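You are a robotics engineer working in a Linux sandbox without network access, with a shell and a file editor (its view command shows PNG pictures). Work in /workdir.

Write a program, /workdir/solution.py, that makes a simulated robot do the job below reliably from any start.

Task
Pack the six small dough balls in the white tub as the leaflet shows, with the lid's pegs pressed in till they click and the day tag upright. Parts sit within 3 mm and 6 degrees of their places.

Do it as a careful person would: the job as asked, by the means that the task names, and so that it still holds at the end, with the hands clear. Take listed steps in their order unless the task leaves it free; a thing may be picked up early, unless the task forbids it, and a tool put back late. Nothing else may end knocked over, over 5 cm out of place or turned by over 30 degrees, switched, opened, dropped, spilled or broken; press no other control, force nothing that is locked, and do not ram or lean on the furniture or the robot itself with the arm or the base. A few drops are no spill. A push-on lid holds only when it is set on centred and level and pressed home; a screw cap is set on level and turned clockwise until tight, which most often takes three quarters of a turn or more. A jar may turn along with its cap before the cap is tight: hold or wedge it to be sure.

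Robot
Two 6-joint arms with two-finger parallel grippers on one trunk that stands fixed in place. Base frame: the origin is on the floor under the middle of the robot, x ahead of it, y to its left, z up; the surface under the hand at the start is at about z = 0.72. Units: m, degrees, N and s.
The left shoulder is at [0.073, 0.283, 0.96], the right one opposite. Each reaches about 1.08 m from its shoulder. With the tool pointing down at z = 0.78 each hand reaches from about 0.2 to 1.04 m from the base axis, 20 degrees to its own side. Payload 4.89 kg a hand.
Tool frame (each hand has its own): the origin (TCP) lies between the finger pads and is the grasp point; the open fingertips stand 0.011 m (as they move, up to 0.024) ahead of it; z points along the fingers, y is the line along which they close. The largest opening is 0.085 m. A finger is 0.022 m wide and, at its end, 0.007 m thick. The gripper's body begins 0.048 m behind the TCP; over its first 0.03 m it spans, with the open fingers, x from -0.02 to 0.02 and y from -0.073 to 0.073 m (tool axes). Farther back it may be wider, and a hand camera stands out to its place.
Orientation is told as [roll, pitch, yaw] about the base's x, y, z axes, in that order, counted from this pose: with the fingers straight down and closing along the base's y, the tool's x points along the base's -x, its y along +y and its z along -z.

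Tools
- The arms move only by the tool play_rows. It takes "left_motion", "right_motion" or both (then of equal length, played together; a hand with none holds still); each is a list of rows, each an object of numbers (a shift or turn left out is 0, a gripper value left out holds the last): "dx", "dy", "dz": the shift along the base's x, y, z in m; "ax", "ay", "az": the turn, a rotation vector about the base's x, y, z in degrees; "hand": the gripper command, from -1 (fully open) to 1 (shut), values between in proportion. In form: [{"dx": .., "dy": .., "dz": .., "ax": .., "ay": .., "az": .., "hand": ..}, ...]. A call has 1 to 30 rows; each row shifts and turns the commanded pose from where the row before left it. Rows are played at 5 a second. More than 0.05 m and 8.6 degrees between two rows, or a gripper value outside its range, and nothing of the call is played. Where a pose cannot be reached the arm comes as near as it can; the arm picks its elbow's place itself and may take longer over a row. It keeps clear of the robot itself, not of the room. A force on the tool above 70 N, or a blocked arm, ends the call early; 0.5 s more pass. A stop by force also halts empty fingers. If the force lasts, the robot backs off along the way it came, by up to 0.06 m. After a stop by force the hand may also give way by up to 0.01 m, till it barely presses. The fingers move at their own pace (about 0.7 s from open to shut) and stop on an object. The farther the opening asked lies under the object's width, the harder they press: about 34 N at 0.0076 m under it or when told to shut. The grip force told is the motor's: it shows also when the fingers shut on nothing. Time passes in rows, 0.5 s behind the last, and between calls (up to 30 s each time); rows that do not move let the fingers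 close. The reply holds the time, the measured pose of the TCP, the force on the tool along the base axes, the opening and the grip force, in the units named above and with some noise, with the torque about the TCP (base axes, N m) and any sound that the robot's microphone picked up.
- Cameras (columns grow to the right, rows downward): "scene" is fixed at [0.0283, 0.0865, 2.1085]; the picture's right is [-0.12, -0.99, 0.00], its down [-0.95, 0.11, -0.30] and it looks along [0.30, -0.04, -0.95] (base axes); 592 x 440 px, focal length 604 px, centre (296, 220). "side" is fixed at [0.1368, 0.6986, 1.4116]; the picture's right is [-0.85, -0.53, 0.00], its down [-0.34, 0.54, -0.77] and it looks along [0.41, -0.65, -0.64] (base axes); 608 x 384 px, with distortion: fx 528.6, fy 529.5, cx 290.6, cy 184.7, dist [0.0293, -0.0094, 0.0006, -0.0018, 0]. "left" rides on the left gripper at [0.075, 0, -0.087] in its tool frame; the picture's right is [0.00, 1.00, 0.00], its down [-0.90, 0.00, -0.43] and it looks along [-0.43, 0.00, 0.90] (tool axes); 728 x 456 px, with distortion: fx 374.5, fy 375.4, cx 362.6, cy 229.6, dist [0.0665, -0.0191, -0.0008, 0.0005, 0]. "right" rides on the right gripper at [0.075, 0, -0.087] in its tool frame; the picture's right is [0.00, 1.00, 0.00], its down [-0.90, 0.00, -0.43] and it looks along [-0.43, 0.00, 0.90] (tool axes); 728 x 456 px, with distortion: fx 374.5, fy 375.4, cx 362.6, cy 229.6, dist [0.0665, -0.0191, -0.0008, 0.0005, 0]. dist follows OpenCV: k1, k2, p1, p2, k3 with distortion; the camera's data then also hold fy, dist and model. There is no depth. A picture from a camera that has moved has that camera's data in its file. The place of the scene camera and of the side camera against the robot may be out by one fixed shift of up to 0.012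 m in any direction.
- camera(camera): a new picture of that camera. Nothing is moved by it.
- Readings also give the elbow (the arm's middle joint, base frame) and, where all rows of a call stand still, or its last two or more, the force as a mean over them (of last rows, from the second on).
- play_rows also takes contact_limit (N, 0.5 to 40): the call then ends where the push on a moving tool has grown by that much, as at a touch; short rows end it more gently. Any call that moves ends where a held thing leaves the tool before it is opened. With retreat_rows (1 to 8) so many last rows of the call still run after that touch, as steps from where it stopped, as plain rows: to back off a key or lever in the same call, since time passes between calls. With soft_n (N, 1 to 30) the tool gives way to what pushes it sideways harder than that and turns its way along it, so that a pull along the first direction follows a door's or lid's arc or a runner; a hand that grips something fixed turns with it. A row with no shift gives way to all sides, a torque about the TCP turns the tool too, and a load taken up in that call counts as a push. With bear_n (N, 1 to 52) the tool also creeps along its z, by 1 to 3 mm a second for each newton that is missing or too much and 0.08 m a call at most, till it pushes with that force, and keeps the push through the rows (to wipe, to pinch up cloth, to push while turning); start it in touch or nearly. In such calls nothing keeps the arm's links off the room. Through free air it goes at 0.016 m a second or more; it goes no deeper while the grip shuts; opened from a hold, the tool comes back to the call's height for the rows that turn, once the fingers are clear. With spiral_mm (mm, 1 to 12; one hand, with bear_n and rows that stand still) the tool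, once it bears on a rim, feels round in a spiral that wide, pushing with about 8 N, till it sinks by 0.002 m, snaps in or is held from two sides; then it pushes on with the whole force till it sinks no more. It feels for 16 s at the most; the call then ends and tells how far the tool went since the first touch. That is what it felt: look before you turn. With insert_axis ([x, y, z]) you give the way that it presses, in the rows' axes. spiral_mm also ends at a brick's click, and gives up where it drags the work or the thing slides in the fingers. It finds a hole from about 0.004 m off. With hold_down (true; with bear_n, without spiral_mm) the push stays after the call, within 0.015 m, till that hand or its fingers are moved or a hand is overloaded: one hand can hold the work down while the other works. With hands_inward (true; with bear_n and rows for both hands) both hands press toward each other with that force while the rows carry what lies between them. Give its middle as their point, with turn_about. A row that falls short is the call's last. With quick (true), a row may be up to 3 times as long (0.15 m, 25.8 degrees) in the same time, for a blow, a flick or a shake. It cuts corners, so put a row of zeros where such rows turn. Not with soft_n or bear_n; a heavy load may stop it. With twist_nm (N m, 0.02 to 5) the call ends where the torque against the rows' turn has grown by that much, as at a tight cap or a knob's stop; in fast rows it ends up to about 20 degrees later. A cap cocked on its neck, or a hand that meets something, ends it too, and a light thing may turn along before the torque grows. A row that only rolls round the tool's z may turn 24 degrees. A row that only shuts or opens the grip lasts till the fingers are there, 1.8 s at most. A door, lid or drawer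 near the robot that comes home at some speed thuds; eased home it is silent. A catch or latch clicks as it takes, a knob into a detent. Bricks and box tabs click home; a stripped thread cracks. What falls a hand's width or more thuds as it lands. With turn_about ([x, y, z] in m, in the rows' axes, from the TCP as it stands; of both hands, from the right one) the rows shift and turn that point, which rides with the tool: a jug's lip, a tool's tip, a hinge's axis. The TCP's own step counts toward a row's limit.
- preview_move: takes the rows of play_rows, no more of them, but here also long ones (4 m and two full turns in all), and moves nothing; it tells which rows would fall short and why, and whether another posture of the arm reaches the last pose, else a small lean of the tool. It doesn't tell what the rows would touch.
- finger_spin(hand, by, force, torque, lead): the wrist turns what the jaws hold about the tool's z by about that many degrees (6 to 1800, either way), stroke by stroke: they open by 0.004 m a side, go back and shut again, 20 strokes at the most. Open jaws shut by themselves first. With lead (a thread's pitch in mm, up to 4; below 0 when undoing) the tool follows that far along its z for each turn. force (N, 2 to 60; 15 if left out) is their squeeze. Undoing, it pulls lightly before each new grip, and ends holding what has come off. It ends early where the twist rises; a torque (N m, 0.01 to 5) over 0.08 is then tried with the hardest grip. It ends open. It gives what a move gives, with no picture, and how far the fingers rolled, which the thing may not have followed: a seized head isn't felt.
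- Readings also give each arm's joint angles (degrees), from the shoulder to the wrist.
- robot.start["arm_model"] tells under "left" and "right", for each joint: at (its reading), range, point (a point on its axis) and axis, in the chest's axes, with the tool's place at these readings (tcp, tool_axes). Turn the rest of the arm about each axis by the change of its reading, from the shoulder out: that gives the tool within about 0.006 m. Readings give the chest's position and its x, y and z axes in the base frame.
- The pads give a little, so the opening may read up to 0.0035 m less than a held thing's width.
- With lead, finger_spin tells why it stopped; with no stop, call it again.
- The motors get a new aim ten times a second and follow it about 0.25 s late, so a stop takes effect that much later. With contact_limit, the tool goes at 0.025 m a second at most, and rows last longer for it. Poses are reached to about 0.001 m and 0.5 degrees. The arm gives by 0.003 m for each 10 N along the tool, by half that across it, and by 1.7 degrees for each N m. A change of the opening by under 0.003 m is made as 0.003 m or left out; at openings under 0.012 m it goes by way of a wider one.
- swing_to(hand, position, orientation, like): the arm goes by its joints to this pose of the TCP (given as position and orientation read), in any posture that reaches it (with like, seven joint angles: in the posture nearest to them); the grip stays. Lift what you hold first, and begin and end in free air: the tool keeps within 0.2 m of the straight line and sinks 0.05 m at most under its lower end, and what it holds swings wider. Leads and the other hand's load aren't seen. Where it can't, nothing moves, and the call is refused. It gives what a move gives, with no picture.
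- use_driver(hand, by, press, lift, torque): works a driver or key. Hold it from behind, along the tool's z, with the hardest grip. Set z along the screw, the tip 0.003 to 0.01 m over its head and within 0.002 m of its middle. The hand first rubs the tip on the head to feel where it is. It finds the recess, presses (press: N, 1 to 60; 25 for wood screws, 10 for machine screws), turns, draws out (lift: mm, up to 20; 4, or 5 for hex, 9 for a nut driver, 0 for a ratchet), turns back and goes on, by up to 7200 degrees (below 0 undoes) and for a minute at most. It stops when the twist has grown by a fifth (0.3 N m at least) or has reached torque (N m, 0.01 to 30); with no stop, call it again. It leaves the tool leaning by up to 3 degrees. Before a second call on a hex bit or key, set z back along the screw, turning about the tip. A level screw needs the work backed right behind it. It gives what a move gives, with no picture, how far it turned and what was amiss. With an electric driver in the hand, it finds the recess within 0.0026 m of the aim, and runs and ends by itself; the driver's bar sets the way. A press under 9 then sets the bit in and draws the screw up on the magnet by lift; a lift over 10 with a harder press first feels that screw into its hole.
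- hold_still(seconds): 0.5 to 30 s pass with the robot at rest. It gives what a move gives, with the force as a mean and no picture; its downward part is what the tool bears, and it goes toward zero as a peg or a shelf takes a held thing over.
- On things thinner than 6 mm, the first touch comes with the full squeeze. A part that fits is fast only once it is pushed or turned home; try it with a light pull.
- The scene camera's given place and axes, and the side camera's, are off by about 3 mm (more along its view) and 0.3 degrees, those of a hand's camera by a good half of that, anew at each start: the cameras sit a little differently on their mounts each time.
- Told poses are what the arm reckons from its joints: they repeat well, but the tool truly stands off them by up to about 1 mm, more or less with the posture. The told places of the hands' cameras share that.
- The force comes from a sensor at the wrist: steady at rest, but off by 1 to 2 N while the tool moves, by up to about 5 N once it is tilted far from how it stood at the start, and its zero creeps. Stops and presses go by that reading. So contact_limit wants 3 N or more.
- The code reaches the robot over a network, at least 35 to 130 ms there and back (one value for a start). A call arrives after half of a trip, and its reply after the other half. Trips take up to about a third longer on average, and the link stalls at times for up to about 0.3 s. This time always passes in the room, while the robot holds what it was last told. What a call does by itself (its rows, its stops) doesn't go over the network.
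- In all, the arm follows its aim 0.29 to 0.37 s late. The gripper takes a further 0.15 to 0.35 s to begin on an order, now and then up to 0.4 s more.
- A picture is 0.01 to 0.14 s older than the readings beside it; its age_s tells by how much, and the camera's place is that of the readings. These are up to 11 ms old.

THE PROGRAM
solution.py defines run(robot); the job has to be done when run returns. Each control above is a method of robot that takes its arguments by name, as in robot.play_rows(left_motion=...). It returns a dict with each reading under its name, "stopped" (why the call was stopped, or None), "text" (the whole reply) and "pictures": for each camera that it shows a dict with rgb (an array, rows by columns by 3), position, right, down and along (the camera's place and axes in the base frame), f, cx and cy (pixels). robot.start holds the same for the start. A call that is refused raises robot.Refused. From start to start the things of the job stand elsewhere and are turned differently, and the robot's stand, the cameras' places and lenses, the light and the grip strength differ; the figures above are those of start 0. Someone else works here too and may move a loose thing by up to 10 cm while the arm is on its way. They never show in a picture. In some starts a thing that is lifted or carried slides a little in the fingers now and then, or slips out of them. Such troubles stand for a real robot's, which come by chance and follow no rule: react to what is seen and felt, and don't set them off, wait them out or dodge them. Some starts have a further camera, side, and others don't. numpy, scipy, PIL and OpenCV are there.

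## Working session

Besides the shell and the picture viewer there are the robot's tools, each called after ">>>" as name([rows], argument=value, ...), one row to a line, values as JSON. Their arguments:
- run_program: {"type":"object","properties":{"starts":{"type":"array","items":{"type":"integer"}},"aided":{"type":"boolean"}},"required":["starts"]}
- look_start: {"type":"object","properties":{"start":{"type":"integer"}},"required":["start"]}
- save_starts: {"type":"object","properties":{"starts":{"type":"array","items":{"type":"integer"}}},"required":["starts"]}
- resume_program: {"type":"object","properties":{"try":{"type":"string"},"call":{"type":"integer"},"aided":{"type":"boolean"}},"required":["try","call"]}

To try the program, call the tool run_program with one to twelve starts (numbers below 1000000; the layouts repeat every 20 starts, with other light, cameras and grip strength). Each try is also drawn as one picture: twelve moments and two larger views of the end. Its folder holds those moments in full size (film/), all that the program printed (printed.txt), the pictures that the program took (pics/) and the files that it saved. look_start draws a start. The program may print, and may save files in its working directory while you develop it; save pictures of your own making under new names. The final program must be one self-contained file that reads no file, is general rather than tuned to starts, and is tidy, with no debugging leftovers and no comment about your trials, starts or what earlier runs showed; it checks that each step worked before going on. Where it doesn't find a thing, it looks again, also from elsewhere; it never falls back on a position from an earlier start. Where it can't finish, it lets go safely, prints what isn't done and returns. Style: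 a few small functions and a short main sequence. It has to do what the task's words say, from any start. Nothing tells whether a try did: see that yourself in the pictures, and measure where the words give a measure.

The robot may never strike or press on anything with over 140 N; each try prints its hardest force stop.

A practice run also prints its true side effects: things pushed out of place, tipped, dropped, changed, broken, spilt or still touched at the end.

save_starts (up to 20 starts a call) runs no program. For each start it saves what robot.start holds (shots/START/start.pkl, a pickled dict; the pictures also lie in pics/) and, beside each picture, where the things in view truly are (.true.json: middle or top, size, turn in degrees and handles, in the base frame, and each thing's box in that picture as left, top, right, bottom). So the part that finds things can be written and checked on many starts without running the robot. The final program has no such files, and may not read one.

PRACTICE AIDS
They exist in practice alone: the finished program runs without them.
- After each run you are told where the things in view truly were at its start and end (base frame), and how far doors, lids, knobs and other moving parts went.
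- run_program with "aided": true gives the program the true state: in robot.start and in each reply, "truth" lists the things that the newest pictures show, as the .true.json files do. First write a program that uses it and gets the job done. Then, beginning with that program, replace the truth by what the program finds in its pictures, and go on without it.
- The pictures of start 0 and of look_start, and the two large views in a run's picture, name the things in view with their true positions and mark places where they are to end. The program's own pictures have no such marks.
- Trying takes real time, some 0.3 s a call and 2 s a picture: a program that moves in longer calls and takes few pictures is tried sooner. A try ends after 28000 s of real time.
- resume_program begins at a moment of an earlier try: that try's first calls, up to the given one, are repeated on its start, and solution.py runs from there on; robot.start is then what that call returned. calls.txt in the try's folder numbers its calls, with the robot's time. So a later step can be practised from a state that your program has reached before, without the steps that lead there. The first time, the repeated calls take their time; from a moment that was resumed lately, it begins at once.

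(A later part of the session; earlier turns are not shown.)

View /workdir/pics/a.png

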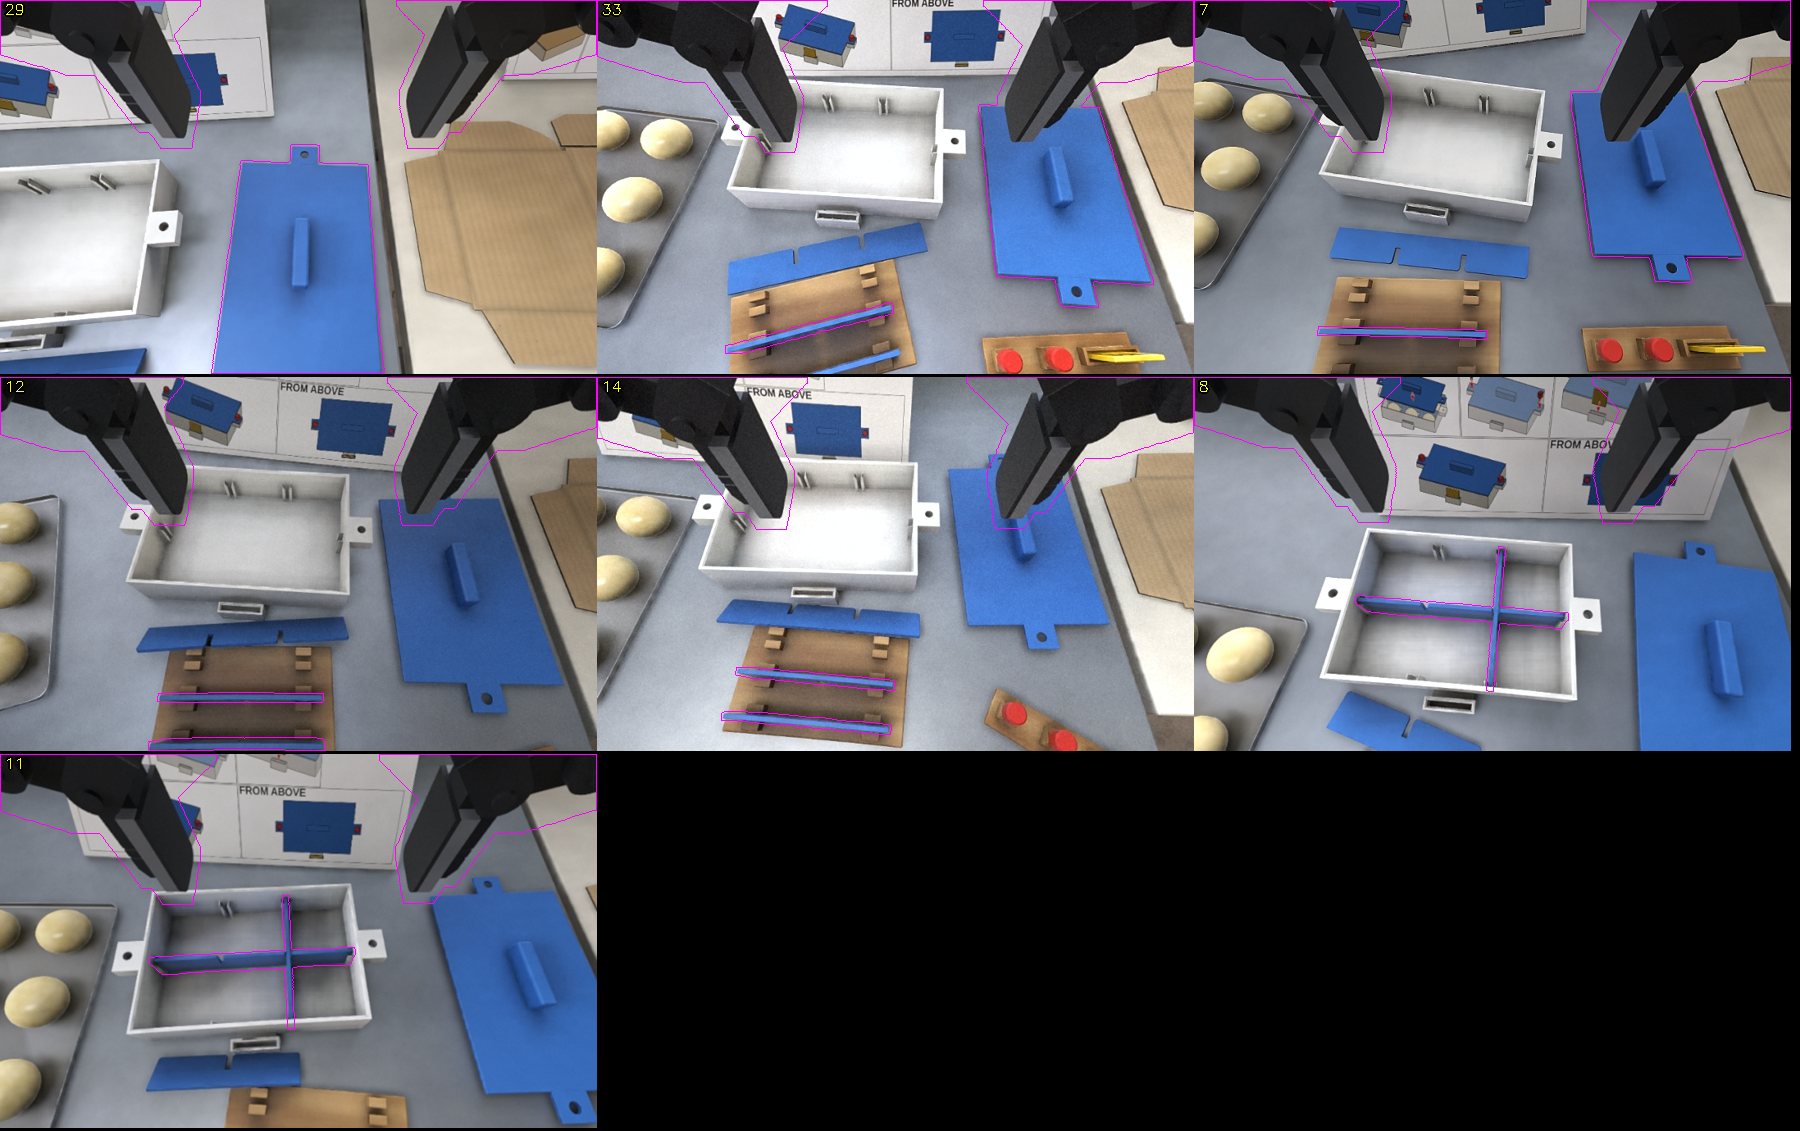

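```bash
cd /workdir; wc -l src/*.py; cat src/1_shapes.py
```

```text
  160 src/1_shapes.py
  317 src/2_vision.py
  133 src/3_arm.py
  645 src/4_job.py
   82 src/5_debug.py
 1337 total
"""Pack the dough tub as its leaflet shows: dividers, balls, lid, pegs, day tag.

Lengths are in mm and angles in degrees; a pose is a 4 x 4 matrix in the base frame.
A hand's frame has its origin at the TCP, the fingers along -z, closing along y, and
the camera on its -x side. A part's frame has its origin under its middle, x along it.
"""
import functools
import itertools
from collections import namedtuple

import cv2
import numpy as np
from scipy.ndimage import map_coordinates
from scipy.optimize import least_squares
from scipy.spatial.transform import Rotation

TABLE = 720.0
WORK_AREA = 510  # things farther from the tub belong to other jobs
X, Y, Z, YAW, PITCH, ROLL = range(6)
inv = np.linalg.inv
norm = np.linalg.norm


class Failed(Exception):
    """A step could not be done."""


class NoRoom(Failed):
    """No hand can get at a part."""


# ---------------------------------------------------------------- geometry

def pose(x=0, y=0, z=0, yaw=0, pitch=0, roll=0):
    T = np.eye(4)
    T[:3, :3] = Rotation.from_euler("xyz", [roll, pitch, yaw], degrees=True).as_matrix()
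    T[:3, 3] = x, y, z
    return T


def numbers(T):
    """x, y, z, yaw, pitch and roll of a pose."""
    return np.r_[T[:3, 3], Rotation.from_matrix(T[:3, :3]).as_euler("xyz", degrees=True)[::-1]]


def turn_of(T):
    return Rotation.from_matrix(T[:3, :3]).as_rotvec(degrees=True)


def yaw_of(T):
    return np.degrees(np.arctan2(T[1, 0], T[0, 0]))


def tilt_of(T):
    return np.degrees(np.arccos(np.clip(T[2, 2], -1, 1)))


def put(T, points):
    return points @ T[:3, :3].T + T[:3, 3]


def raised(T, by):
    return pose(z=by) @ T


def apart(A, B):
    """Level distance between two poses."""
    return norm(A[:2, 3] - B[:2, 3])


def wrap(angle, period=360):
    return (angle + period / 2) % period - period / 2


def above(heights, points):
    """How far points are above a map of heights, which has a cell a mm, for x from 0 and y from -900."""
    x, y = np.moveaxis(np.clip(points[..., :2].round() + (0, 900), 0, np.array(heights.shape) - 1).astype(int), -1, 0)
    return points[..., 2] - heights[x, y]


def box(x, y, z, bevel=0):
    """Corner points of a box; each side is a (from, to) pair or a half width."""
    sides = [s if isinstance(s, tuple) else (-s, s) for s in (x, y, z)]
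    corners = np.array(list(itertools.product(*[(a + bevel, b - bevel) for a, b in sides])), float)
    ways = np.array([w for w in itertools.product((-1, 0, 1), repeat=3) if any(w)])
    return np.unique((corners[:, None] + bevel * ways / norm(ways, axis=1)[:, None]).reshape(-1, 3), axis=0)


def rings(*radius_height, x=0):
    """Points of a body that is round about an upright axis."""
    a = np.linspace(0, 2 * np.pi, 36, endpoint=False)
    return np.vstack([np.c_[x + r * np.cos(a), r * np.sin(a), np.full(36, z)] for r, z in radius_height])


# ---------------------------------------------------------------- the parts

# weights: the mix of red, green and blue in which the part stands out from what is round it.
# hue: its middle and spread. pale: whether glare takes the colour away.
Colour = namedtuple("Colour", "weights hue saturation pale")
WHITE = Colour((1 / 3, 1 / 3, 1 / 3), (0, 180), (0, 70), True)
CREAM = Colour((1, 0, -0.3), (23, 12), (30, 175), True)
BLUE = Colour((-1, 0, 1), (108, 14), (95, 255), False)
RED = Colour((1, -1, 0), (0, 9), (120, 255), False)
YELLOW = Colour((0, 1, -1), (26, 7), (120, 255), False)

# solids and holes: convex sets of points. period: the turn after which it looks the same.
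# marks: points (notches, print) that lack its colour and so tell which way is up.
# sunk: the height up to which a socket hides it.
Shape = namedtuple("Shape", "name colour solids holes period marks sunk", defaults=((), 180, None, -1))
POCKET_Y, HOLE_X = -88.3, 124
POCKET = box(23.4, (POCKET_Y - 5.6, POCKET_Y + 5.6), (25, 25))
TUB = Shape("tub", WHITE, [box(111, 76, (52, 52)), box(136, 16, (52, 52)), POCKET],
            [rings((4.5, 52), x=x) for x in (-HOLE_X, HOLE_X)], 360)
LONG = Shape("long divider", BLUE, [box(x, 2, z, 0.5) for x, z in [
    (106.5, (0, 17)), (33.2, (0, 34)), ((38.8, 106.5), (0, 34)), ((-106.5, -38.8), (0, 34))]],
    marks=np.array([(x, 0, z) for x in (-36, 36) for z in range(22, 33, 2)]))
SHORT = Shape("short divider", BLUE, [box(x, 2, z, 0.5) for x, z in [
    (71.5, (17, 34)), ((2.6, 71.5), (0, 34)), ((-71.5, -2.6), (0, 34))]],
    marks=np.array([(0, 0, z) for z in range(2, 13, 2)]))
BALL = Shape("dough ball", CREAM, [rings((10, 0), (19, 3.3), (22, 6), (24.3, 9.3), (25.6, 12.7), (26, 16), (25.6, 19.5),
                                         (24.3, 23), (22, 26), (17, 30), (10, 32.8), (0, 34))], period=0)
LID = Shape("lid", BLUE, [box(111, 76, (7, 11), 1), box(136, 16, (7, 11)), box(35, 8, (11, 32), 1),
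                          box(106, 71, (0, 7), 1)])
PEG = Shape("peg", RED, [rings((9, 16), (9, 30.5), (8, 31.5)), rings((3, 0), (4.2, 2), (4.2, 16))], period=0)
TAG = Shape("day tag", YELLOW, [box(20, 2, (0, 46), 0.7)],
            marks=np.array([(x, 0, z) for x in range(-15, 16, 2) for z in range(28, 37, 2)]))


def bounds(shape):
    """The middle and the size of the box round a part."""
    points = np.vstack(shape.solids)
    return (points.min(0) + points.max(0)) / 2, np.ptp(points, axis=0)


def middle(shape, T):
    return put(T, bounds(shape)[0])


def fingertip(gap):
    """How far the fingertips stand ahead of the TCP at an opening."""
    return 24.4 - 13.4 * (gap / 85) ** 3


def gripper(gap):
    """The fingers and their links as convex solids in the hand's frame."""
    tip, h = -fingertip(gap), gap / 2
    solids = [box(11, (h, h + 7), (tip, tip + 38)), box(8, (h, h + 13), (tip + 6, tip + 38)),
              np.vstack([box(15, (h, h + 14), (tip + 39, tip + 39)),
                         box(12, (h + 32, h + 32), (tip + 44, tip + 44)), box(20, (6, 73), (60, 70))])]
    return solids + [s * (1, -1, 1) for s in solids]


@functools.cache
def gripper_points(gap):
    """Points along the edges of the fingers, the gripper's body and its camera."""
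    solids = gripper(gap) + [box(40, 40, (80, 250)), box((-100, -40), 22, (75, 110))]
    return np.vstack([np.linspace(a, b, int(norm(a - b) / 3) + 2) for solid in solids
                      for a, b in itertools.combinations(solid, 2) if (a != b).sum() < 3 or len(solid) > 8])
```

```bash
cd /workdir; cat src/3_arm.py; cat src/5_debug.py
```

```text
# ---------------------------------------------------------------- moving

def rows_along(poses, step, turn):
    """Rows that lead straight from pose to pose."""
    path = poses[:1]
    for a, b in zip(map(numbers, poses), map(numbers, poses[1:])):
        count = int(max(norm(b[:3] - a[:3]) / step, abs(b[3:] - a[3:]).sum() / turn)) + 1
        path += [pose(*p) for p in np.linspace(a, b, count + 1)[1:]]
    return [dict(zip(("dx", "dy", "dz", "ax", "ay", "az"), np.r_[(Q - P)[:3, 3] / 1000, turn_of(Q @ inv(P))].tolist()))
            for P, Q in zip(path, path[1:])]


def route(start, goal):
    """The corners of a way to the goal that leads over everything on the table."""
    level = max(TABLE + 130, min(start[2, 3], goal[2, 3]))
    return [raised(T, level - T[2, 3]) for T in (start, goal) if T[2, 3] < level - 1] + [goal]


# What a hand holds: the part, the grip, the part's pose in the hand, and where it can be set down again.
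Load = namedtuple("Load", "part grip held origin")


class Arm:
    """One arm, its gripper and its camera. reply, the robot's latest, is shared with the other arm."""

    def __init__(self, robot, side, reply):
        self.robot, self.side, self.sign, self.reply = robot, side, 1 if side == "left" else -1, reply
        self.home = pose(430, 600 * self.sign, 1050)
        self.mount = inv(self.pose) @ camera_pose(robot.start["pictures"][side])
        self.fix, self.gains = np.eye(4), 1
        self.opening, self.load = 85, None

    def reading(self, name):
        return np.array(self.reply[f"{self.side}_{name}"])

    @property
    def pose(self):
        return pose(*self.reading("position") * 1000, *self.reading("orientation")[::-1])

    @property
    def gap(self):
        return float(self.reading("finger_gap")) * 1000

    def play(self, rows, **options):
        """Play rows. Tells whether they ran to their end."""
        self.reply.update(self.robot.play_rows(**{f"{self.side}_motion": rows}, **options))
        if self.reply["stopped"] or "heard" in self.reply["text"] or "out of reach" in self.reply["text"]: log("    !", self.side, str(self.reply["stopped"])[11:70], [l[:100] for l in self.reply["text"].split("\n") if "heard" in l or "reach" in l], six(self.pose), self.reading("force"), round(self.gap, 1))  #D
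        travelled(self)  #D
        return not self.reply["stopped"] and "out of reach" not in self.reply["text"]

    def move(self, *goals, step=35, **options):
        """Go straight through these poses. Tells whether the hand arrived."""
        rows = rows_along([self.pose, *goals], step, 8) + [{}]
        return all(self.play(rows[i:i + 30], **options) for i in range(0, len(rows), 30))

    def go(self, *goals, step=35):
        arrived = self.move(*goals, step=step)
        self.check_hold()
        if not arrived:
            raise Failed(f"the {self.side} arm was stopped on its way")

    def travel(self, goal):
        self.go(*route(self.pose, goal))

    def feel(self, way, touch):
        """Go through poses, the first in free air, till the force touch is felt."""
        self.go(way[0], step=12)
        self.move(*way, step=min(0.45 * touch, 3), contact_limit=touch)
        log("    felt", six(self.pose), (self.pose - way[-1])[:3, 3].round(1), self.reading("force"))  #D
        self.check_hold()

    def press(self, forces):
        """Feel round for a hole, and push straight down into it, harder each time. Tells whether it clicked."""
        for force in forces:
            self.play([{}] * 5, bear_n=force, spiral_mm=4, insert_axis=[0, 0, -1])
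            if "snap" in self.reply["text"]:
                return True
        return False

    def weight(self):
        self.reply.update(self.robot.hold_still(seconds=0.5))
        return -self.reading("force")[2]

    def distance_to(self, T):
        return norm((self.pose - T)[:3, 3])

    def strain(self, T):
        """How awkward a hand pose is for this arm."""
        x, y = put(T, np.array([0, 0, 250]))[:2] - (73, 283 * self.sign)
        twist = abs(yaw_of(T) - np.degrees(np.arctan2(y, x)))
        cramp = np.interp(np.hypot(x, y), (0, 230, 270), (500, 8, 0))
        return tilt_of(T) + 0.1 * twist + 3 * max(twist - 145, 0) + cramp

    def reaches(self, poses):
        path = [self.pose]
        for goal in poses:
            path += route(path[-1], goal)
        text = self.robot.preview_move(**{f"{self.side}_motion": rows_along(path, 500, 90)})["text"]
        if "fall short" in text: log("    no reach", self.side, [six(p, 0) for p in poses], text[28:110])  #D
        return "fall short" not in text

    def park(self):
        if apart(self.pose, self.home) > 10:
            self.move(raised(self.pose, np.clip(self.home[2, 3] - self.pose[2, 3], 0, 120)))
            self.move(self.home)

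    def grip(self, opening):
        if opening != self.opening:
            self.opening = opening
            rows = [{"hand": float(np.clip(1 - opening / 42.65, -1, 1))}, {}, {}]
            if not self.play(rows):
                self.play(rows)

    def holds(self):
        return self.gap > 2 and self.reading("grip_force") > 0.4

    def check_hold(self):
        if self.load and not (self.holds() and abs(self.gap - self.load.grip.width) < 3 + 0.25 * self.opening):
            raise Failed("it is not between the fingers")

    def look(self, at_load=False):
        """A picture, with the fingers and, unless it is looked at, their load left out."""
        reply = self.robot.camera(camera=self.side)
        view = View(reply["pictures"][self.side], self.fix, self.gains)
        note(view, reply, self)  #D
        view.hand = view.told @ inv(self.mount)
        view.hide(gripper(self.gap), view.hand, margin=7)
        if self.load and not at_load:
            view.hide(self.load.part.shape.solids, view.hand @ self.load.held, margin=8)
        view.own = view.blind
        return view




import pickle, warnings, zlib, copy
warnings.simplefilter("ignore")
np.set_printoptions(suppress=True, precision=2, linewidth=200, legacy="1.25")
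TRUTH = []
def log(*a):
    with open("log.txt", "a") as f: print(*a, file=f)
def six(T, n=1):
    v = numbers(T).round(n)
    return "[" + " ".join(f"{a:g}" for a in v + 0.0) + "]"
COUNT = [0]
def note(view, reply, arm):
    TRUTH[:] = reply.get("truth", [])
    COUNT[0] += 1
    view.meta = dict(n=COUNT[0], side=arm.side, gains=arm.gains, truth=list(TRUTH), gap=arm.gap)
def slim(a):
    if isinstance(a, View):
        d = {k: v for k, v in a.__dict__.items() if k not in ("rgb", "hsv", "images", "blind", "heights", "own")}
        d["own"] = zlib.compress(a.own.tobytes())
        d["blind"] = zlib.compress(a.blind.tobytes())
        d["heights"] = None if a.heights is None else zlib.compress(a.heights.tobytes(), 1)
        return ("view", d)
    if isinstance(a, Shape): return ("shape", a.name, a.sunk)
    if isinstance(a, list): return [slim(b) for b in a]
    return a
def rec(kind, *args):
    with open("rec.pkl", "ab") as f: pickle.dump((kind, slim(list(args))), f)
def nearest(shape, T):
    c = middle(shape, T); key = {"tub": "dough tub"}.get(shape.name, shape.name)
    ts = [t for t in TRUTH if key in t["name"]]
    return (min(ts, key=lambda t: norm(np.array(t["centre"]) * 1000 - c)), c) if ts else (None, c)
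def truth(shape, T):
    t, c = nearest(shape, T)
    return "" if t is None else f"| true-seen {(np.array(t['centre']) * 1000 - c).round(1)} tilt {t['tilt']}"
def inhand(arm, shape, held):
    t, c = nearest(shape, arm.pose @ held)
    return "" if t is None else f"| true in hand {((np.array(t['centre']) * 1000 - c) @ arm.pose[:3, :3]).round(1)} tilt {t['tilt']}"

class Primed:
    """A robot whose start holds readings and both hand pictures, also after a resume."""
    def __init__(self, robot):
        self.robot, self.start = robot, dict(robot.start)
        if not {"left", "right"} <= set(self.start.get("pictures") or ()):
            self.start = dict(robot.hold_still(seconds=0.5))
            self.start["pictures"] = {s: robot.camera(camera=s)["pictures"][s] for s in ("left", "right")}
            COUNT[0] += 2
    def __getattr__(self, name): return getattr(self.robot, name)

def grasped(arm): arm.trip = [arm.reply["clock"], 0.0, arm.pose]
def travelled(arm):
    if getattr(arm, "trip", None):
        arm.trip[1] += arm.distance_to(arm.trip[2]); arm.trip[2] = arm.pose
def since(arm):
    return f"| since grasp {arm.reply['clock'] - arm.trip[0]:.1f} s {arm.trip[1]:.0f} mm" if getattr(arm, "trip", None) and arm.load else ""
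PARTS = [LONG_DIVIDER, SHORT_DIVIDER, DOUGH_BALL, TUB_LID, LOCKING_PEG, DAY_TAG]
def keep(job):
    index = lambda items: [([p is part for p in PARTS].index(True), T) for part, T in items]
    state = dict(clock=job.arm.reply["clock"], tub=job.tub, cover=(job.cover[0].name, job.cover[1]), todo=index(job.todo), seated=index(job.seated),
                 loose=index(job.loose), fixtures=job.fixtures, cams=[(a.fix, a.gains) for a in job.arms], arm=job.arm.side, opening=[a.opening for a in job.arms])
    with open("states.pkl", "ab") as f: pickle.dump(state, f)
def restore(job, state):
    job.tub, job.cover, job.fixtures = state["tub"], ({"tub": TUB, "lid": as_seen(TUB_LID)}[state["cover"][0]], state["cover"][1]), state["fixtures"]
    job.todo, job.seated, job.loose = ([(PARTS[i], T) for i, T in state[k]] for k in ("todo", "seated", "loose"))
    for a, (a.fix, a.gains), a.opening in zip(job.arms, state["cams"], state["opening"]): pass
    job.arm = job.arms[state["arm"] == "left"]
DROPS, DROPPED, DICE = {}, {}, []
def practice_drop(job, goal):
    arm, name = job.arm, job.arm.load.part.shape.name
    if not DICE: DICE.append(np.random.default_rng(int(abs(job.tub[0, 3] * 1000)) + DROPS.get("seed", 0)))
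    chance, most = DROPS.get(name, (0, 0))
    key = (name, len(job.todo))
    if DROPPED.get(key, 0) >= most or DICE[0].random() > chance: return
    DROPPED[key] = DROPPED.get(key, 0) + 1
    rows = rows_along([arm.pose, goal], 35, 8)
    at = int(DICE[0].integers(0, len(rows)))
    rows = rows[:at + 4]
    arm.opening = min(arm.gap + 8, 85)
    rows[max(at - 1, 0)]["hand"] = float(1 - arm.opening / 42.65)
    arm.play(rows[:27] + [{}] * 3)
    log("PRACTICE DROP", name, at, six(inv(job.tub) @ arm.pose, 0))
    arm.check_hold()
```

```bash
cd /workdir; sed -n 1,330p src/4_job.py
```

```text
# ---------------------------------------------------------------- how the parts are held

# hand: the hand's pose in the part's frame. width: the part's, between the pads.
# wide, tight, loose: the openings to come with, to hold and to let go.
# deeper: how much farther the fingers go if nothing stops them. risk: how much less sure it is.
Grip = namedtuple("Grip", "hand width wide tight loose deeper risk")


def grip_at(tips, width, risk=0, deeper=0, slack=12):
    """A firm grip, given by the pose of the fingertips in the part's frame."""
    risk += 3 * deeper + 5 * (12 - slack)
    return Grip(tips @ pose(z=fingertip(width)), width, width + slack, 0, width + 8, deeper, risk)


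def by_faces(xs, z, leans):
    return [grip_at(pose(x, 0, z, 0, lean), 4, abs(x + 1) / 3) for x in xs for lean in leans]


def by_edges(xs):
    """Grips across a divider that lies flat or aslant."""
    return [grip_at(pose(x, 0, 17, 0, 0, slant - 90) @ pose(0, 0, -17 * sin - depth, spin),
                    34 * np.sqrt(1 - sin ** 2) + 4 * sin, abs(x) / 4 + 1.5 * abs(slant), 6 - depth, slack)
            for x in xs for slant in (-36, -24, -12, 0, 12, 24, 36) for sin in [abs(np.sin(np.radians(slant)))]
            for depth in (6, 0) for spin in (0, 180) for slack in (12, 5)]


def by_sides(z, width):
    """Grips across a peg or tag that has fallen over."""
    return [grip_at(pose(0, 0, z, 90, lean) @ pose(0, 0, -depth, spin), width, 0, 6 - depth, slack)
            for lean in (60, 90, 110, 135) for depth in (6, 0) for spin in (0, 180) for slack in (12, 5)]


def one_end_first(length):
    """A divider's way past the rim: one end dips in and is laid against the wall, then the other follows."""
    slant = -np.degrees(14 / length)
    return [pose(2, 0, 61, 0, slant), pose(2, 0, 48, 0, slant), pose(-1.8, 0, 48, 0, slant),
            pose(-1.8, 0, 39), pose(-1, 0, 34), pose(-1, 0, -5)]


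# rest: its height as it is laid out. sunk: how much of it its holder or seat hides. holder: what it stands in.
# way: the poses, counted from its place, by which it goes in. touch: the force that tells that it is blocked.
# push: the forces with which it is pressed in at the end of that way. weight: its most, in N.
# caught: the height over its place up to which the tub keeps it from falling over.
# grips: those that can put it in its place. pickups: those after which the other hand has to take it over.
Part = namedtuple("Part", "shape rest sunk holder way touch push weight caught grips pickups")
RACK = [box(85, 22, (0, 0)), box((46, 64), 9, (12, 12)), box((-64, -46), 9, (12, 12))]
LONG_DIVIDER = Part(LONG, 6, -1, RACK, one_end_first(213), 8, (), 0.4, 15,
                    by_faces((0, -15, 15, -55, 55, -82, 82), 14, (0, -20, 20)),
                    by_edges((-90, -65, -45, -20, 20, 45, 65, 90)) + by_faces((-60, -20, 20, 60), 18, (135, 225)))
SHORT_DIVIDER = Part(SHORT, 6, -1, RACK, one_end_first(143), 8, (), 0.4, 15,
                     by_faces((-20, 20, -35, 35, -49, 49), 14, (0, -20, 20)),
                     by_edges((-58, -44, -28, 0, 28, 44, 58)) + by_faces((-50, -28, 28, 50), 18, (135, 225)))
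DOUGH_BALL = Part(BALL, 4, -1, [], [pose(z=55), pose(z=-0.5)], 4, (), 1, 12,
                  [Grip(pose(0, 0, 33, 45), 45, 64, 45, 54, 0, 0)], [])
TUB_LID = Part(LID, 0, 6.5, [], [pose(z=22), pose(z=-5)], 10, (), 3, 22, [grip_at(pose(z=14), 16)], [])
LOCKING_PEG = Part(PEG, 5, 15, [box(20, 20, (1, 1)), box(10, 10, (13, 13))], [pose(z=28), pose(z=19)],
                   6, (32, 52), 0.2, 8,
                   [grip_at(pose(z=18.7), 18), grip_at(pose(-6, 0, 23.5, 0, 30), 18)], by_sides(2, 8.5))
DAY_TAG = Part(TAG, 5, 17, [box(26, 20, (1, 1)), box(24, 6, (13, 13))], [pose(z=28), pose(z=18)],
               6, (10,), 0.2, 10,
               [grip_at(pose(0, -4, 27, 90), 40), grip_at(pose(0, -9.5, 35.5, 90, 30), 40)], by_sides(11, 40))

# The leaflet's steps: each part and its place in the tub's frame.
STEPS = [(LONG_DIVIDER, pose(z=4)),
         *[(SHORT_DIVIDER, pose(x, 0, 4, 90)) for x in (36, -36)],
         *[(DOUGH_BALL, pose(x, y, 4)) for x in (72, 0, -72) for y in (37, -37)],
         (TUB_LID, pose(z=45)),
         *[(LOCKING_PEG, pose(x, 0, 40)) for x in (-HOLE_X, HOLE_X)],
         (DAY_TAG, pose(0, POCKET_Y, 10))]

# What the fingers have to keep clear of: floor, pocket, walls, lugs, ribs and the leaflet's slope behind the tub.
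ROUND_THE_TUB = [box(111, 76, (4, 4)), POCKET,
                 *[solid * (x, y, 1) for x in (1, -1) for y in (1, -1) for solid in (
                     box(111, (72, 76), (52, 52)), box((107, 111), 76, (52, 52)), box((111, 136), 16, (52, 52)),
                     box((30, 42), (64, 72), (34, 34)), box((99, 107), 6, (34, 34)))],
                 *[box(230, (100 + 0.7 * z, 300), (z, z)) for z in range(10, 250, 10)]]


def twins(shape, step=90):
    """The turns of a part about its own upright that change nothing."""
    return [pose(yaw=yaw) for yaw in range(0, 360, shape.period or step)]


def as_seen(part, T=np.eye(4)):
    """The part's shape, less what a socket hides of it when it is upright."""
    return part.shape._replace(sunk=part.sunk) if tilt_of(T) < 8 else part.shape


def difference(shape, A, B):
    """How far any point of a part lies from itself in two poses."""
    points = np.vstack(shape.solids)
    return norm(put(A, points) - put(B, points), axis=1).max()


# ---------------------------------------------------------------- keeping track of the table

class Job:
    """The two arms and what they know of the table."""

    def __init__(self, robot):
        self.robot, reply = robot, dict(robot.start)
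        self.arms = [Arm(robot, "right", reply), Arm(robot, "left", reply)]
        self.tub = pose(550, 0, TABLE)
        self.cover = TUB, pose()
        self.todo, self.seated, self.loose, self.fixtures = list(STEPS), [], [], []
        self.ball_fell = False

    @property
    def other(self):
        return self.arms[self.arm is self.arms[0]]

    def parts(self):
        """The parts whose poses are known."""
        return [(part, self.tub @ place) for part, place in self.seated] + self.loose

    def arms_for(self, T):
        aside = T[1, 3] - self.tub[1, 3]
        return sorted(self.arms, key=lambda arm: -arm.sign * aside - 300 * (arm is self.arm) + 999 * bool(arm.load))

    def use(self, arm):
        self.arm = arm
        self.other.park()

    def views(self, options, arms=None, opening=85):
        """Pictures from the first set of poses that an arm reaches."""
        for arm in arms or self.arms_for(options[0][0]) if options else ():
            self.use(arm)
            for poses in (poses for poses in options if max(map(arm.strain, poses)) < 200 and arm.reaches(poses)):
                arm.travel(poses[0])
                if not arm.load:
                    arm.grip(opening)
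                views = [arm.look()]
                for T in poses[1:]:
                    arm.go(T)
                    views.append(arm.look())
                return views
        return []

    def heights(self):
        """The map of the heights of what stands on the table."""
        solids = self.fixtures + [put(self.tub, solid) for solid in ROUND_THE_TUB]
        solids += [put(T, solid) for part, T in self.parts() for solid in part.shape.solids]
        grid = np.full((1300, 1800), TABLE, np.float32)
        for solid in sorted(solids, key=lambda s: s[:, 2].max()):
            flat = solid[:, 1::-1] + (900, 0)
            cv2.fillConvexPoly(grid, flat[hull(flat)].round().astype(np.int32), solid[:, 2].max())
        return grid

    def prepare(self, views, shape):
        """Tell the views what can stand before this part, and leave out the known ones of its colour."""
        heights = self.heights()
        for view in views:
            view.heights, view.blind = heights, view.own
            for part, T in self.parts():
                if part.shape.colour is shape.colour:
                    view.hide(part.shape.solids, T, margin=2)


def viewpoint(point, height, yaw, angle, aside=0, lean=0):
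    """The hand pose whose camera, height above the point, sees it at this angle from the vertical.

    With lean, all that is tipped away from the robot, which gives a near arm more room.
    """
    return pose(*point, 0, lean) @ pose(yaw=yaw) @ pose(75 - height * np.tan(np.radians(angle)), aside, height - 87.5)


def settle(views, shape, T, reach):
    """Fit a part that may lie any way."""
    free = range(6) if shape.period else (X, Y, Z, PITCH, ROLL)
    T = fit(views, shape, right_way_up(views, shape, T), free, reach, pose(*bounds(shape)[0]))
    return right_way_up(views, shape, T)


def ranked(views, shape, poses):
    found = sorted(((score(views, shape, T), T) for T in poses), key=lambda c: -c[0])
    if found and found[0][0] > 0.25: log("  ranked", shape.name, *[f"{m:.2f}{six(T, 0)}" for i, (m, T) in enumerate(found[:12]) if m > 0.25 and all(apart(T, P) > 3 for _, P in found[:i])][:7])  #D
    return found


def upright_ones(views, shape, rest, count):
    """Scores and poses of what looks like the part standing at this height, the best first."""
    seeds = [T for view in views[-2:] if count for T in likely_places(view, shape, pose(z=TABLE + rest), count)]
    return ranked(views, shape, [fit(views, shape, T, reach=16 if len(views) > 1 else 4) for T in seeds])


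def fallen_ones(views, shape, spot, guesses):
    """Scores and poses of what looks like the part lying any way near a spot, the best first."""
    log("  fallen:")  #D
    return ranked(views, shape, [settle(views, shape, T, 9) for T in likely_poses(views, shape, spot, 10) + guesses])


def look_over(job, spot):
    """Three pictures of the table round a spot."""
    return job.views([[viewpoint((*spot, TABLE), 340, yaw, angle, aside, lean)
                       for angle, aside in ((28, 0), (12, -70), (12, 70))]
                      for yaw, lean in ((0, 0), (0, 15), (0, 30), (90, 0), (-90, 0))])


def places_to_look(job, shape, rest):
    """The spots that the scene camera suggests, and then all over the table."""
    for arm in job.arms:
        arm.park()
    scene = View(job.robot.camera(camera="scene")["pictures"]["scene"])
    if shape is not job.cover[0]:
        job.prepare([scene], shape)
    yield from [T[:2, 3] for _, T in upright_ones([scene], shape, rest, 8) if apart(T, job.tub) < WORK_AREA][:2]
    yield from sorted(itertools.product((300, 480, 660), (-300, 0, 300)), key=lambda p: norm(p - job.tub[:2, 3]))


def track_tub(job, views, search=False):
    """Bring the tub's pose up to date from pictures. Tells whether they show it."""
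    shape, place = job.cover
    T = fit(views, shape, job.tub @ place, reach=9)
    value, T = max([(score(views, shape, T), T), *upright_ones(views, shape, place[2, 3], 3 * search)],
                   key=lambda c: c[0])
    log("  tub", numbers(inv(job.tub @ place) @ T)[[0, 1, 3]].round(2), round(value, 2)); rec("tub", views, shape, job.tub @ place)  #D
    if value > 0.5:
        job.tub = min((T @ twin @ inv(place) for twin in twins(shape)),
                      key=lambda P: abs(wrap(yaw_of(P) - yaw_of(job.tub))))
    return value > 0.5


def find_tub(job, *first):
    for spot in itertools.chain(first, places_to_look(job, job.cover[0], job.cover[1][2, 3])):
        if (views := look_over(job, spot)) and track_tub(job, views, search=True):
            return
    raise Failed("the tub is not to be seen")


def check_tub(job, yaw):
    """Have the working arm measure the tub from above."""
    views = job.views([[viewpoint(put(job.tub, np.array([0, 0, 52])), 260, way, 26 if abs(way) > 50 else 20)]
                       for way in (yaw, 0)], [job.arm])
    if not (views and track_tub(job, views)):
        raise Failed("the tub is not where it was")


def calibrate_camera(job, arm):
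    """Learn from the tub how a hand's camera sits, and its colour cast."""
    for _ in range(3):
        over = [pose(*job.tub[:2, 3], TABLE + height, yaw) @ pose(x, y) for height, yaw, x, y in
                [(190, 0, 0, 0), (150, -90, 0, 0), (130, 0, 20, 50), (130, 0, 20, -50), (150, 90, 0, 0)]]
        if not (views := job.views([over, over[:4], over[:1] + over[2:4]], [arm])):
            return
        fix, T = calibrate(views, TUB, job.tub)
        log("calibrated", arm.side, six(fix, 2), six(T, 2), white_gains(views, T), [round(match(view, TUB, T), 2) for view in views])  #D
        if min(match(view, TUB, T) for view in views) > 0.2:
            arm.fix, arm.gains, job.tub = fix, arm.gains * white_gains(views, T), T
            return
        find_tub(job, job.tub[:2, 3])


def survey(job, wanted, spot):
    """Note the parts that stand round a spot, and a wanted one that has fallen there."""
    views = look_over(job, spot)
    if not views:
        return
    log(" SURVEY", wanted.shape.name, np.round(spot))  #D
    job.loose = [(part, T) for part, T in job.loose if norm(T[:2, 3] - spot) > 170]
    for part in (TUB_LID, LONG_DIVIDER, SHORT_DIVIDER, DOUGH_BALL, LOCKING_PEG, DAY_TAG):
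        job.prepare(views, part.shape)
        missing = sum(p is part for p, _ in job.todo) - sum(p is part for p, _ in job.loose)
        rec("upright", views, as_seen(part), part.rest, missing, spot) if missing > 0 else None  #D
        for value, T in upright_ones(views, as_seen(part), part.rest, missing + 2) if missing > 0 else ():
            if value > 0.5 and norm(T[:2, 3] - spot) < 230 and all(apart(T, P) > 25 for p, P in job.loose if p is part):
                job.loose.append((part, T))
                if apart(T, job.tub) > 110:
                    job.fixtures += [put(T, solid) for solid in part.holder]
    job.loose.sort(key=lambda known: norm(known[1][:2, 3] - spot))
    job.prepare(views, wanted.shape)
    places = [job.tub @ place for part, place in job.todo if part is wanted]
    if len(places) > sum(part is wanted for part, _ in job.loose):
        rec("fallen", views, wanted.shape, spot, places)  #D
        job.loose[:0] = [(wanted, T) for value, T in fallen_ones(views, wanted.shape, spot, places)[:1] if value > 0.35]
    job.loose = [(part, T) for part, T in job.loose if apart(T, job.tub) < WORK_AREA]


def inspect(job, part, T):
    """The part's pose from two close pictures, if it is about at T."""
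    shape, point, heights = as_seen(part, T), middle(part.shape, T), job.heights()
    height = max(130 + 0.5 * bounds(shape)[1][0], TABLE + 200 - point[2])
    along = wrap(yaw_of(T), 180) if shape.period else 0
    options = [[viewpoint(point, height, wrap(along + turn), 22, height * aside, lean) for aside in asides]
               for lean in (0, 20, 40) for turn in (0, 180, 90, -90) for asides in ((0.4, -0.4), (0.7, 0), (0, -0.7))]
    views = job.views([poses for poses in options if abs(yaw_of(poses[0])) < 130
                       and all(clearance(heights, P, 12) > 5 for P in poses)], opening=12)
    if not views:
        return None
    if apart(T, job.tub) < 150 and part is not TUB_LID:
        track_tub(job, views)
    job.prepare(views, shape)
    rec("inspect", views, shape, T)  #D
    shifted = fit(views, shape, T, (X, Y, Z), 16)
    free = settle(views, shape, shifted, 6)
    level = fit(views, shape, raised(shifted, T[2, 3] - shifted[2, 3]), reach=6)
    values = [score(views, shape, P) for P in (level, free)]
    T = level if tilt_of(T) < 1 and values[0] > values[1] - 0.12 else free
    log("  inspect", shape.name, six(T), "level" if T is level else "FREE", round(difference(shape, level, free), 1), np.round(values, 2), truth(shape, T))  #D
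    return T if max(values) > 0.35 else None


def find(job, part):
    """The pose of a part of this kind that isn't yet known to be in its place."""
    spots = places_to_look(job, as_seen(part), part.rest)
    while True:
        if known := [number for number, (p, _) in enumerate(job.loose) if p is part]:
            guess = job.loose.pop(known[0])[1]
            if (T := inspect(job, part, guess)) is not None:
                return T
        elif (spot := next(spots, None)) is not None:
            survey(job, part, spot)
        else:
            raise Failed(f"no {part.shape.name} is to be seen")


# ---------------------------------------------------------------- planning a grip

def clearance(heights, hand, opening, width=None):
    """How far the gripper stays above what is on the table, at an opening and as it closes to a width."""
    sinking = fingertip(width or opening) - fingertip(opening)
    return above(heights, put(hand @ pose(z=-sinking), gripper_points(round(opening)))).min()


def handovers(job, part, held, giver):
    """Ways to pass a part to the other hand, the easiest first: strain, the part's pose, the giver's, the grip."""
    taker, ways = job.arms[giver is job.arms[0]], []
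    centre, size = bounds(part.shape)
    for grip, twin in itertools.product([grip for grip in part.grips if tilt_of(grip.hand) < 1], twins(part.shape)):
        a, b = inv(held @ twin), grip.hand
```

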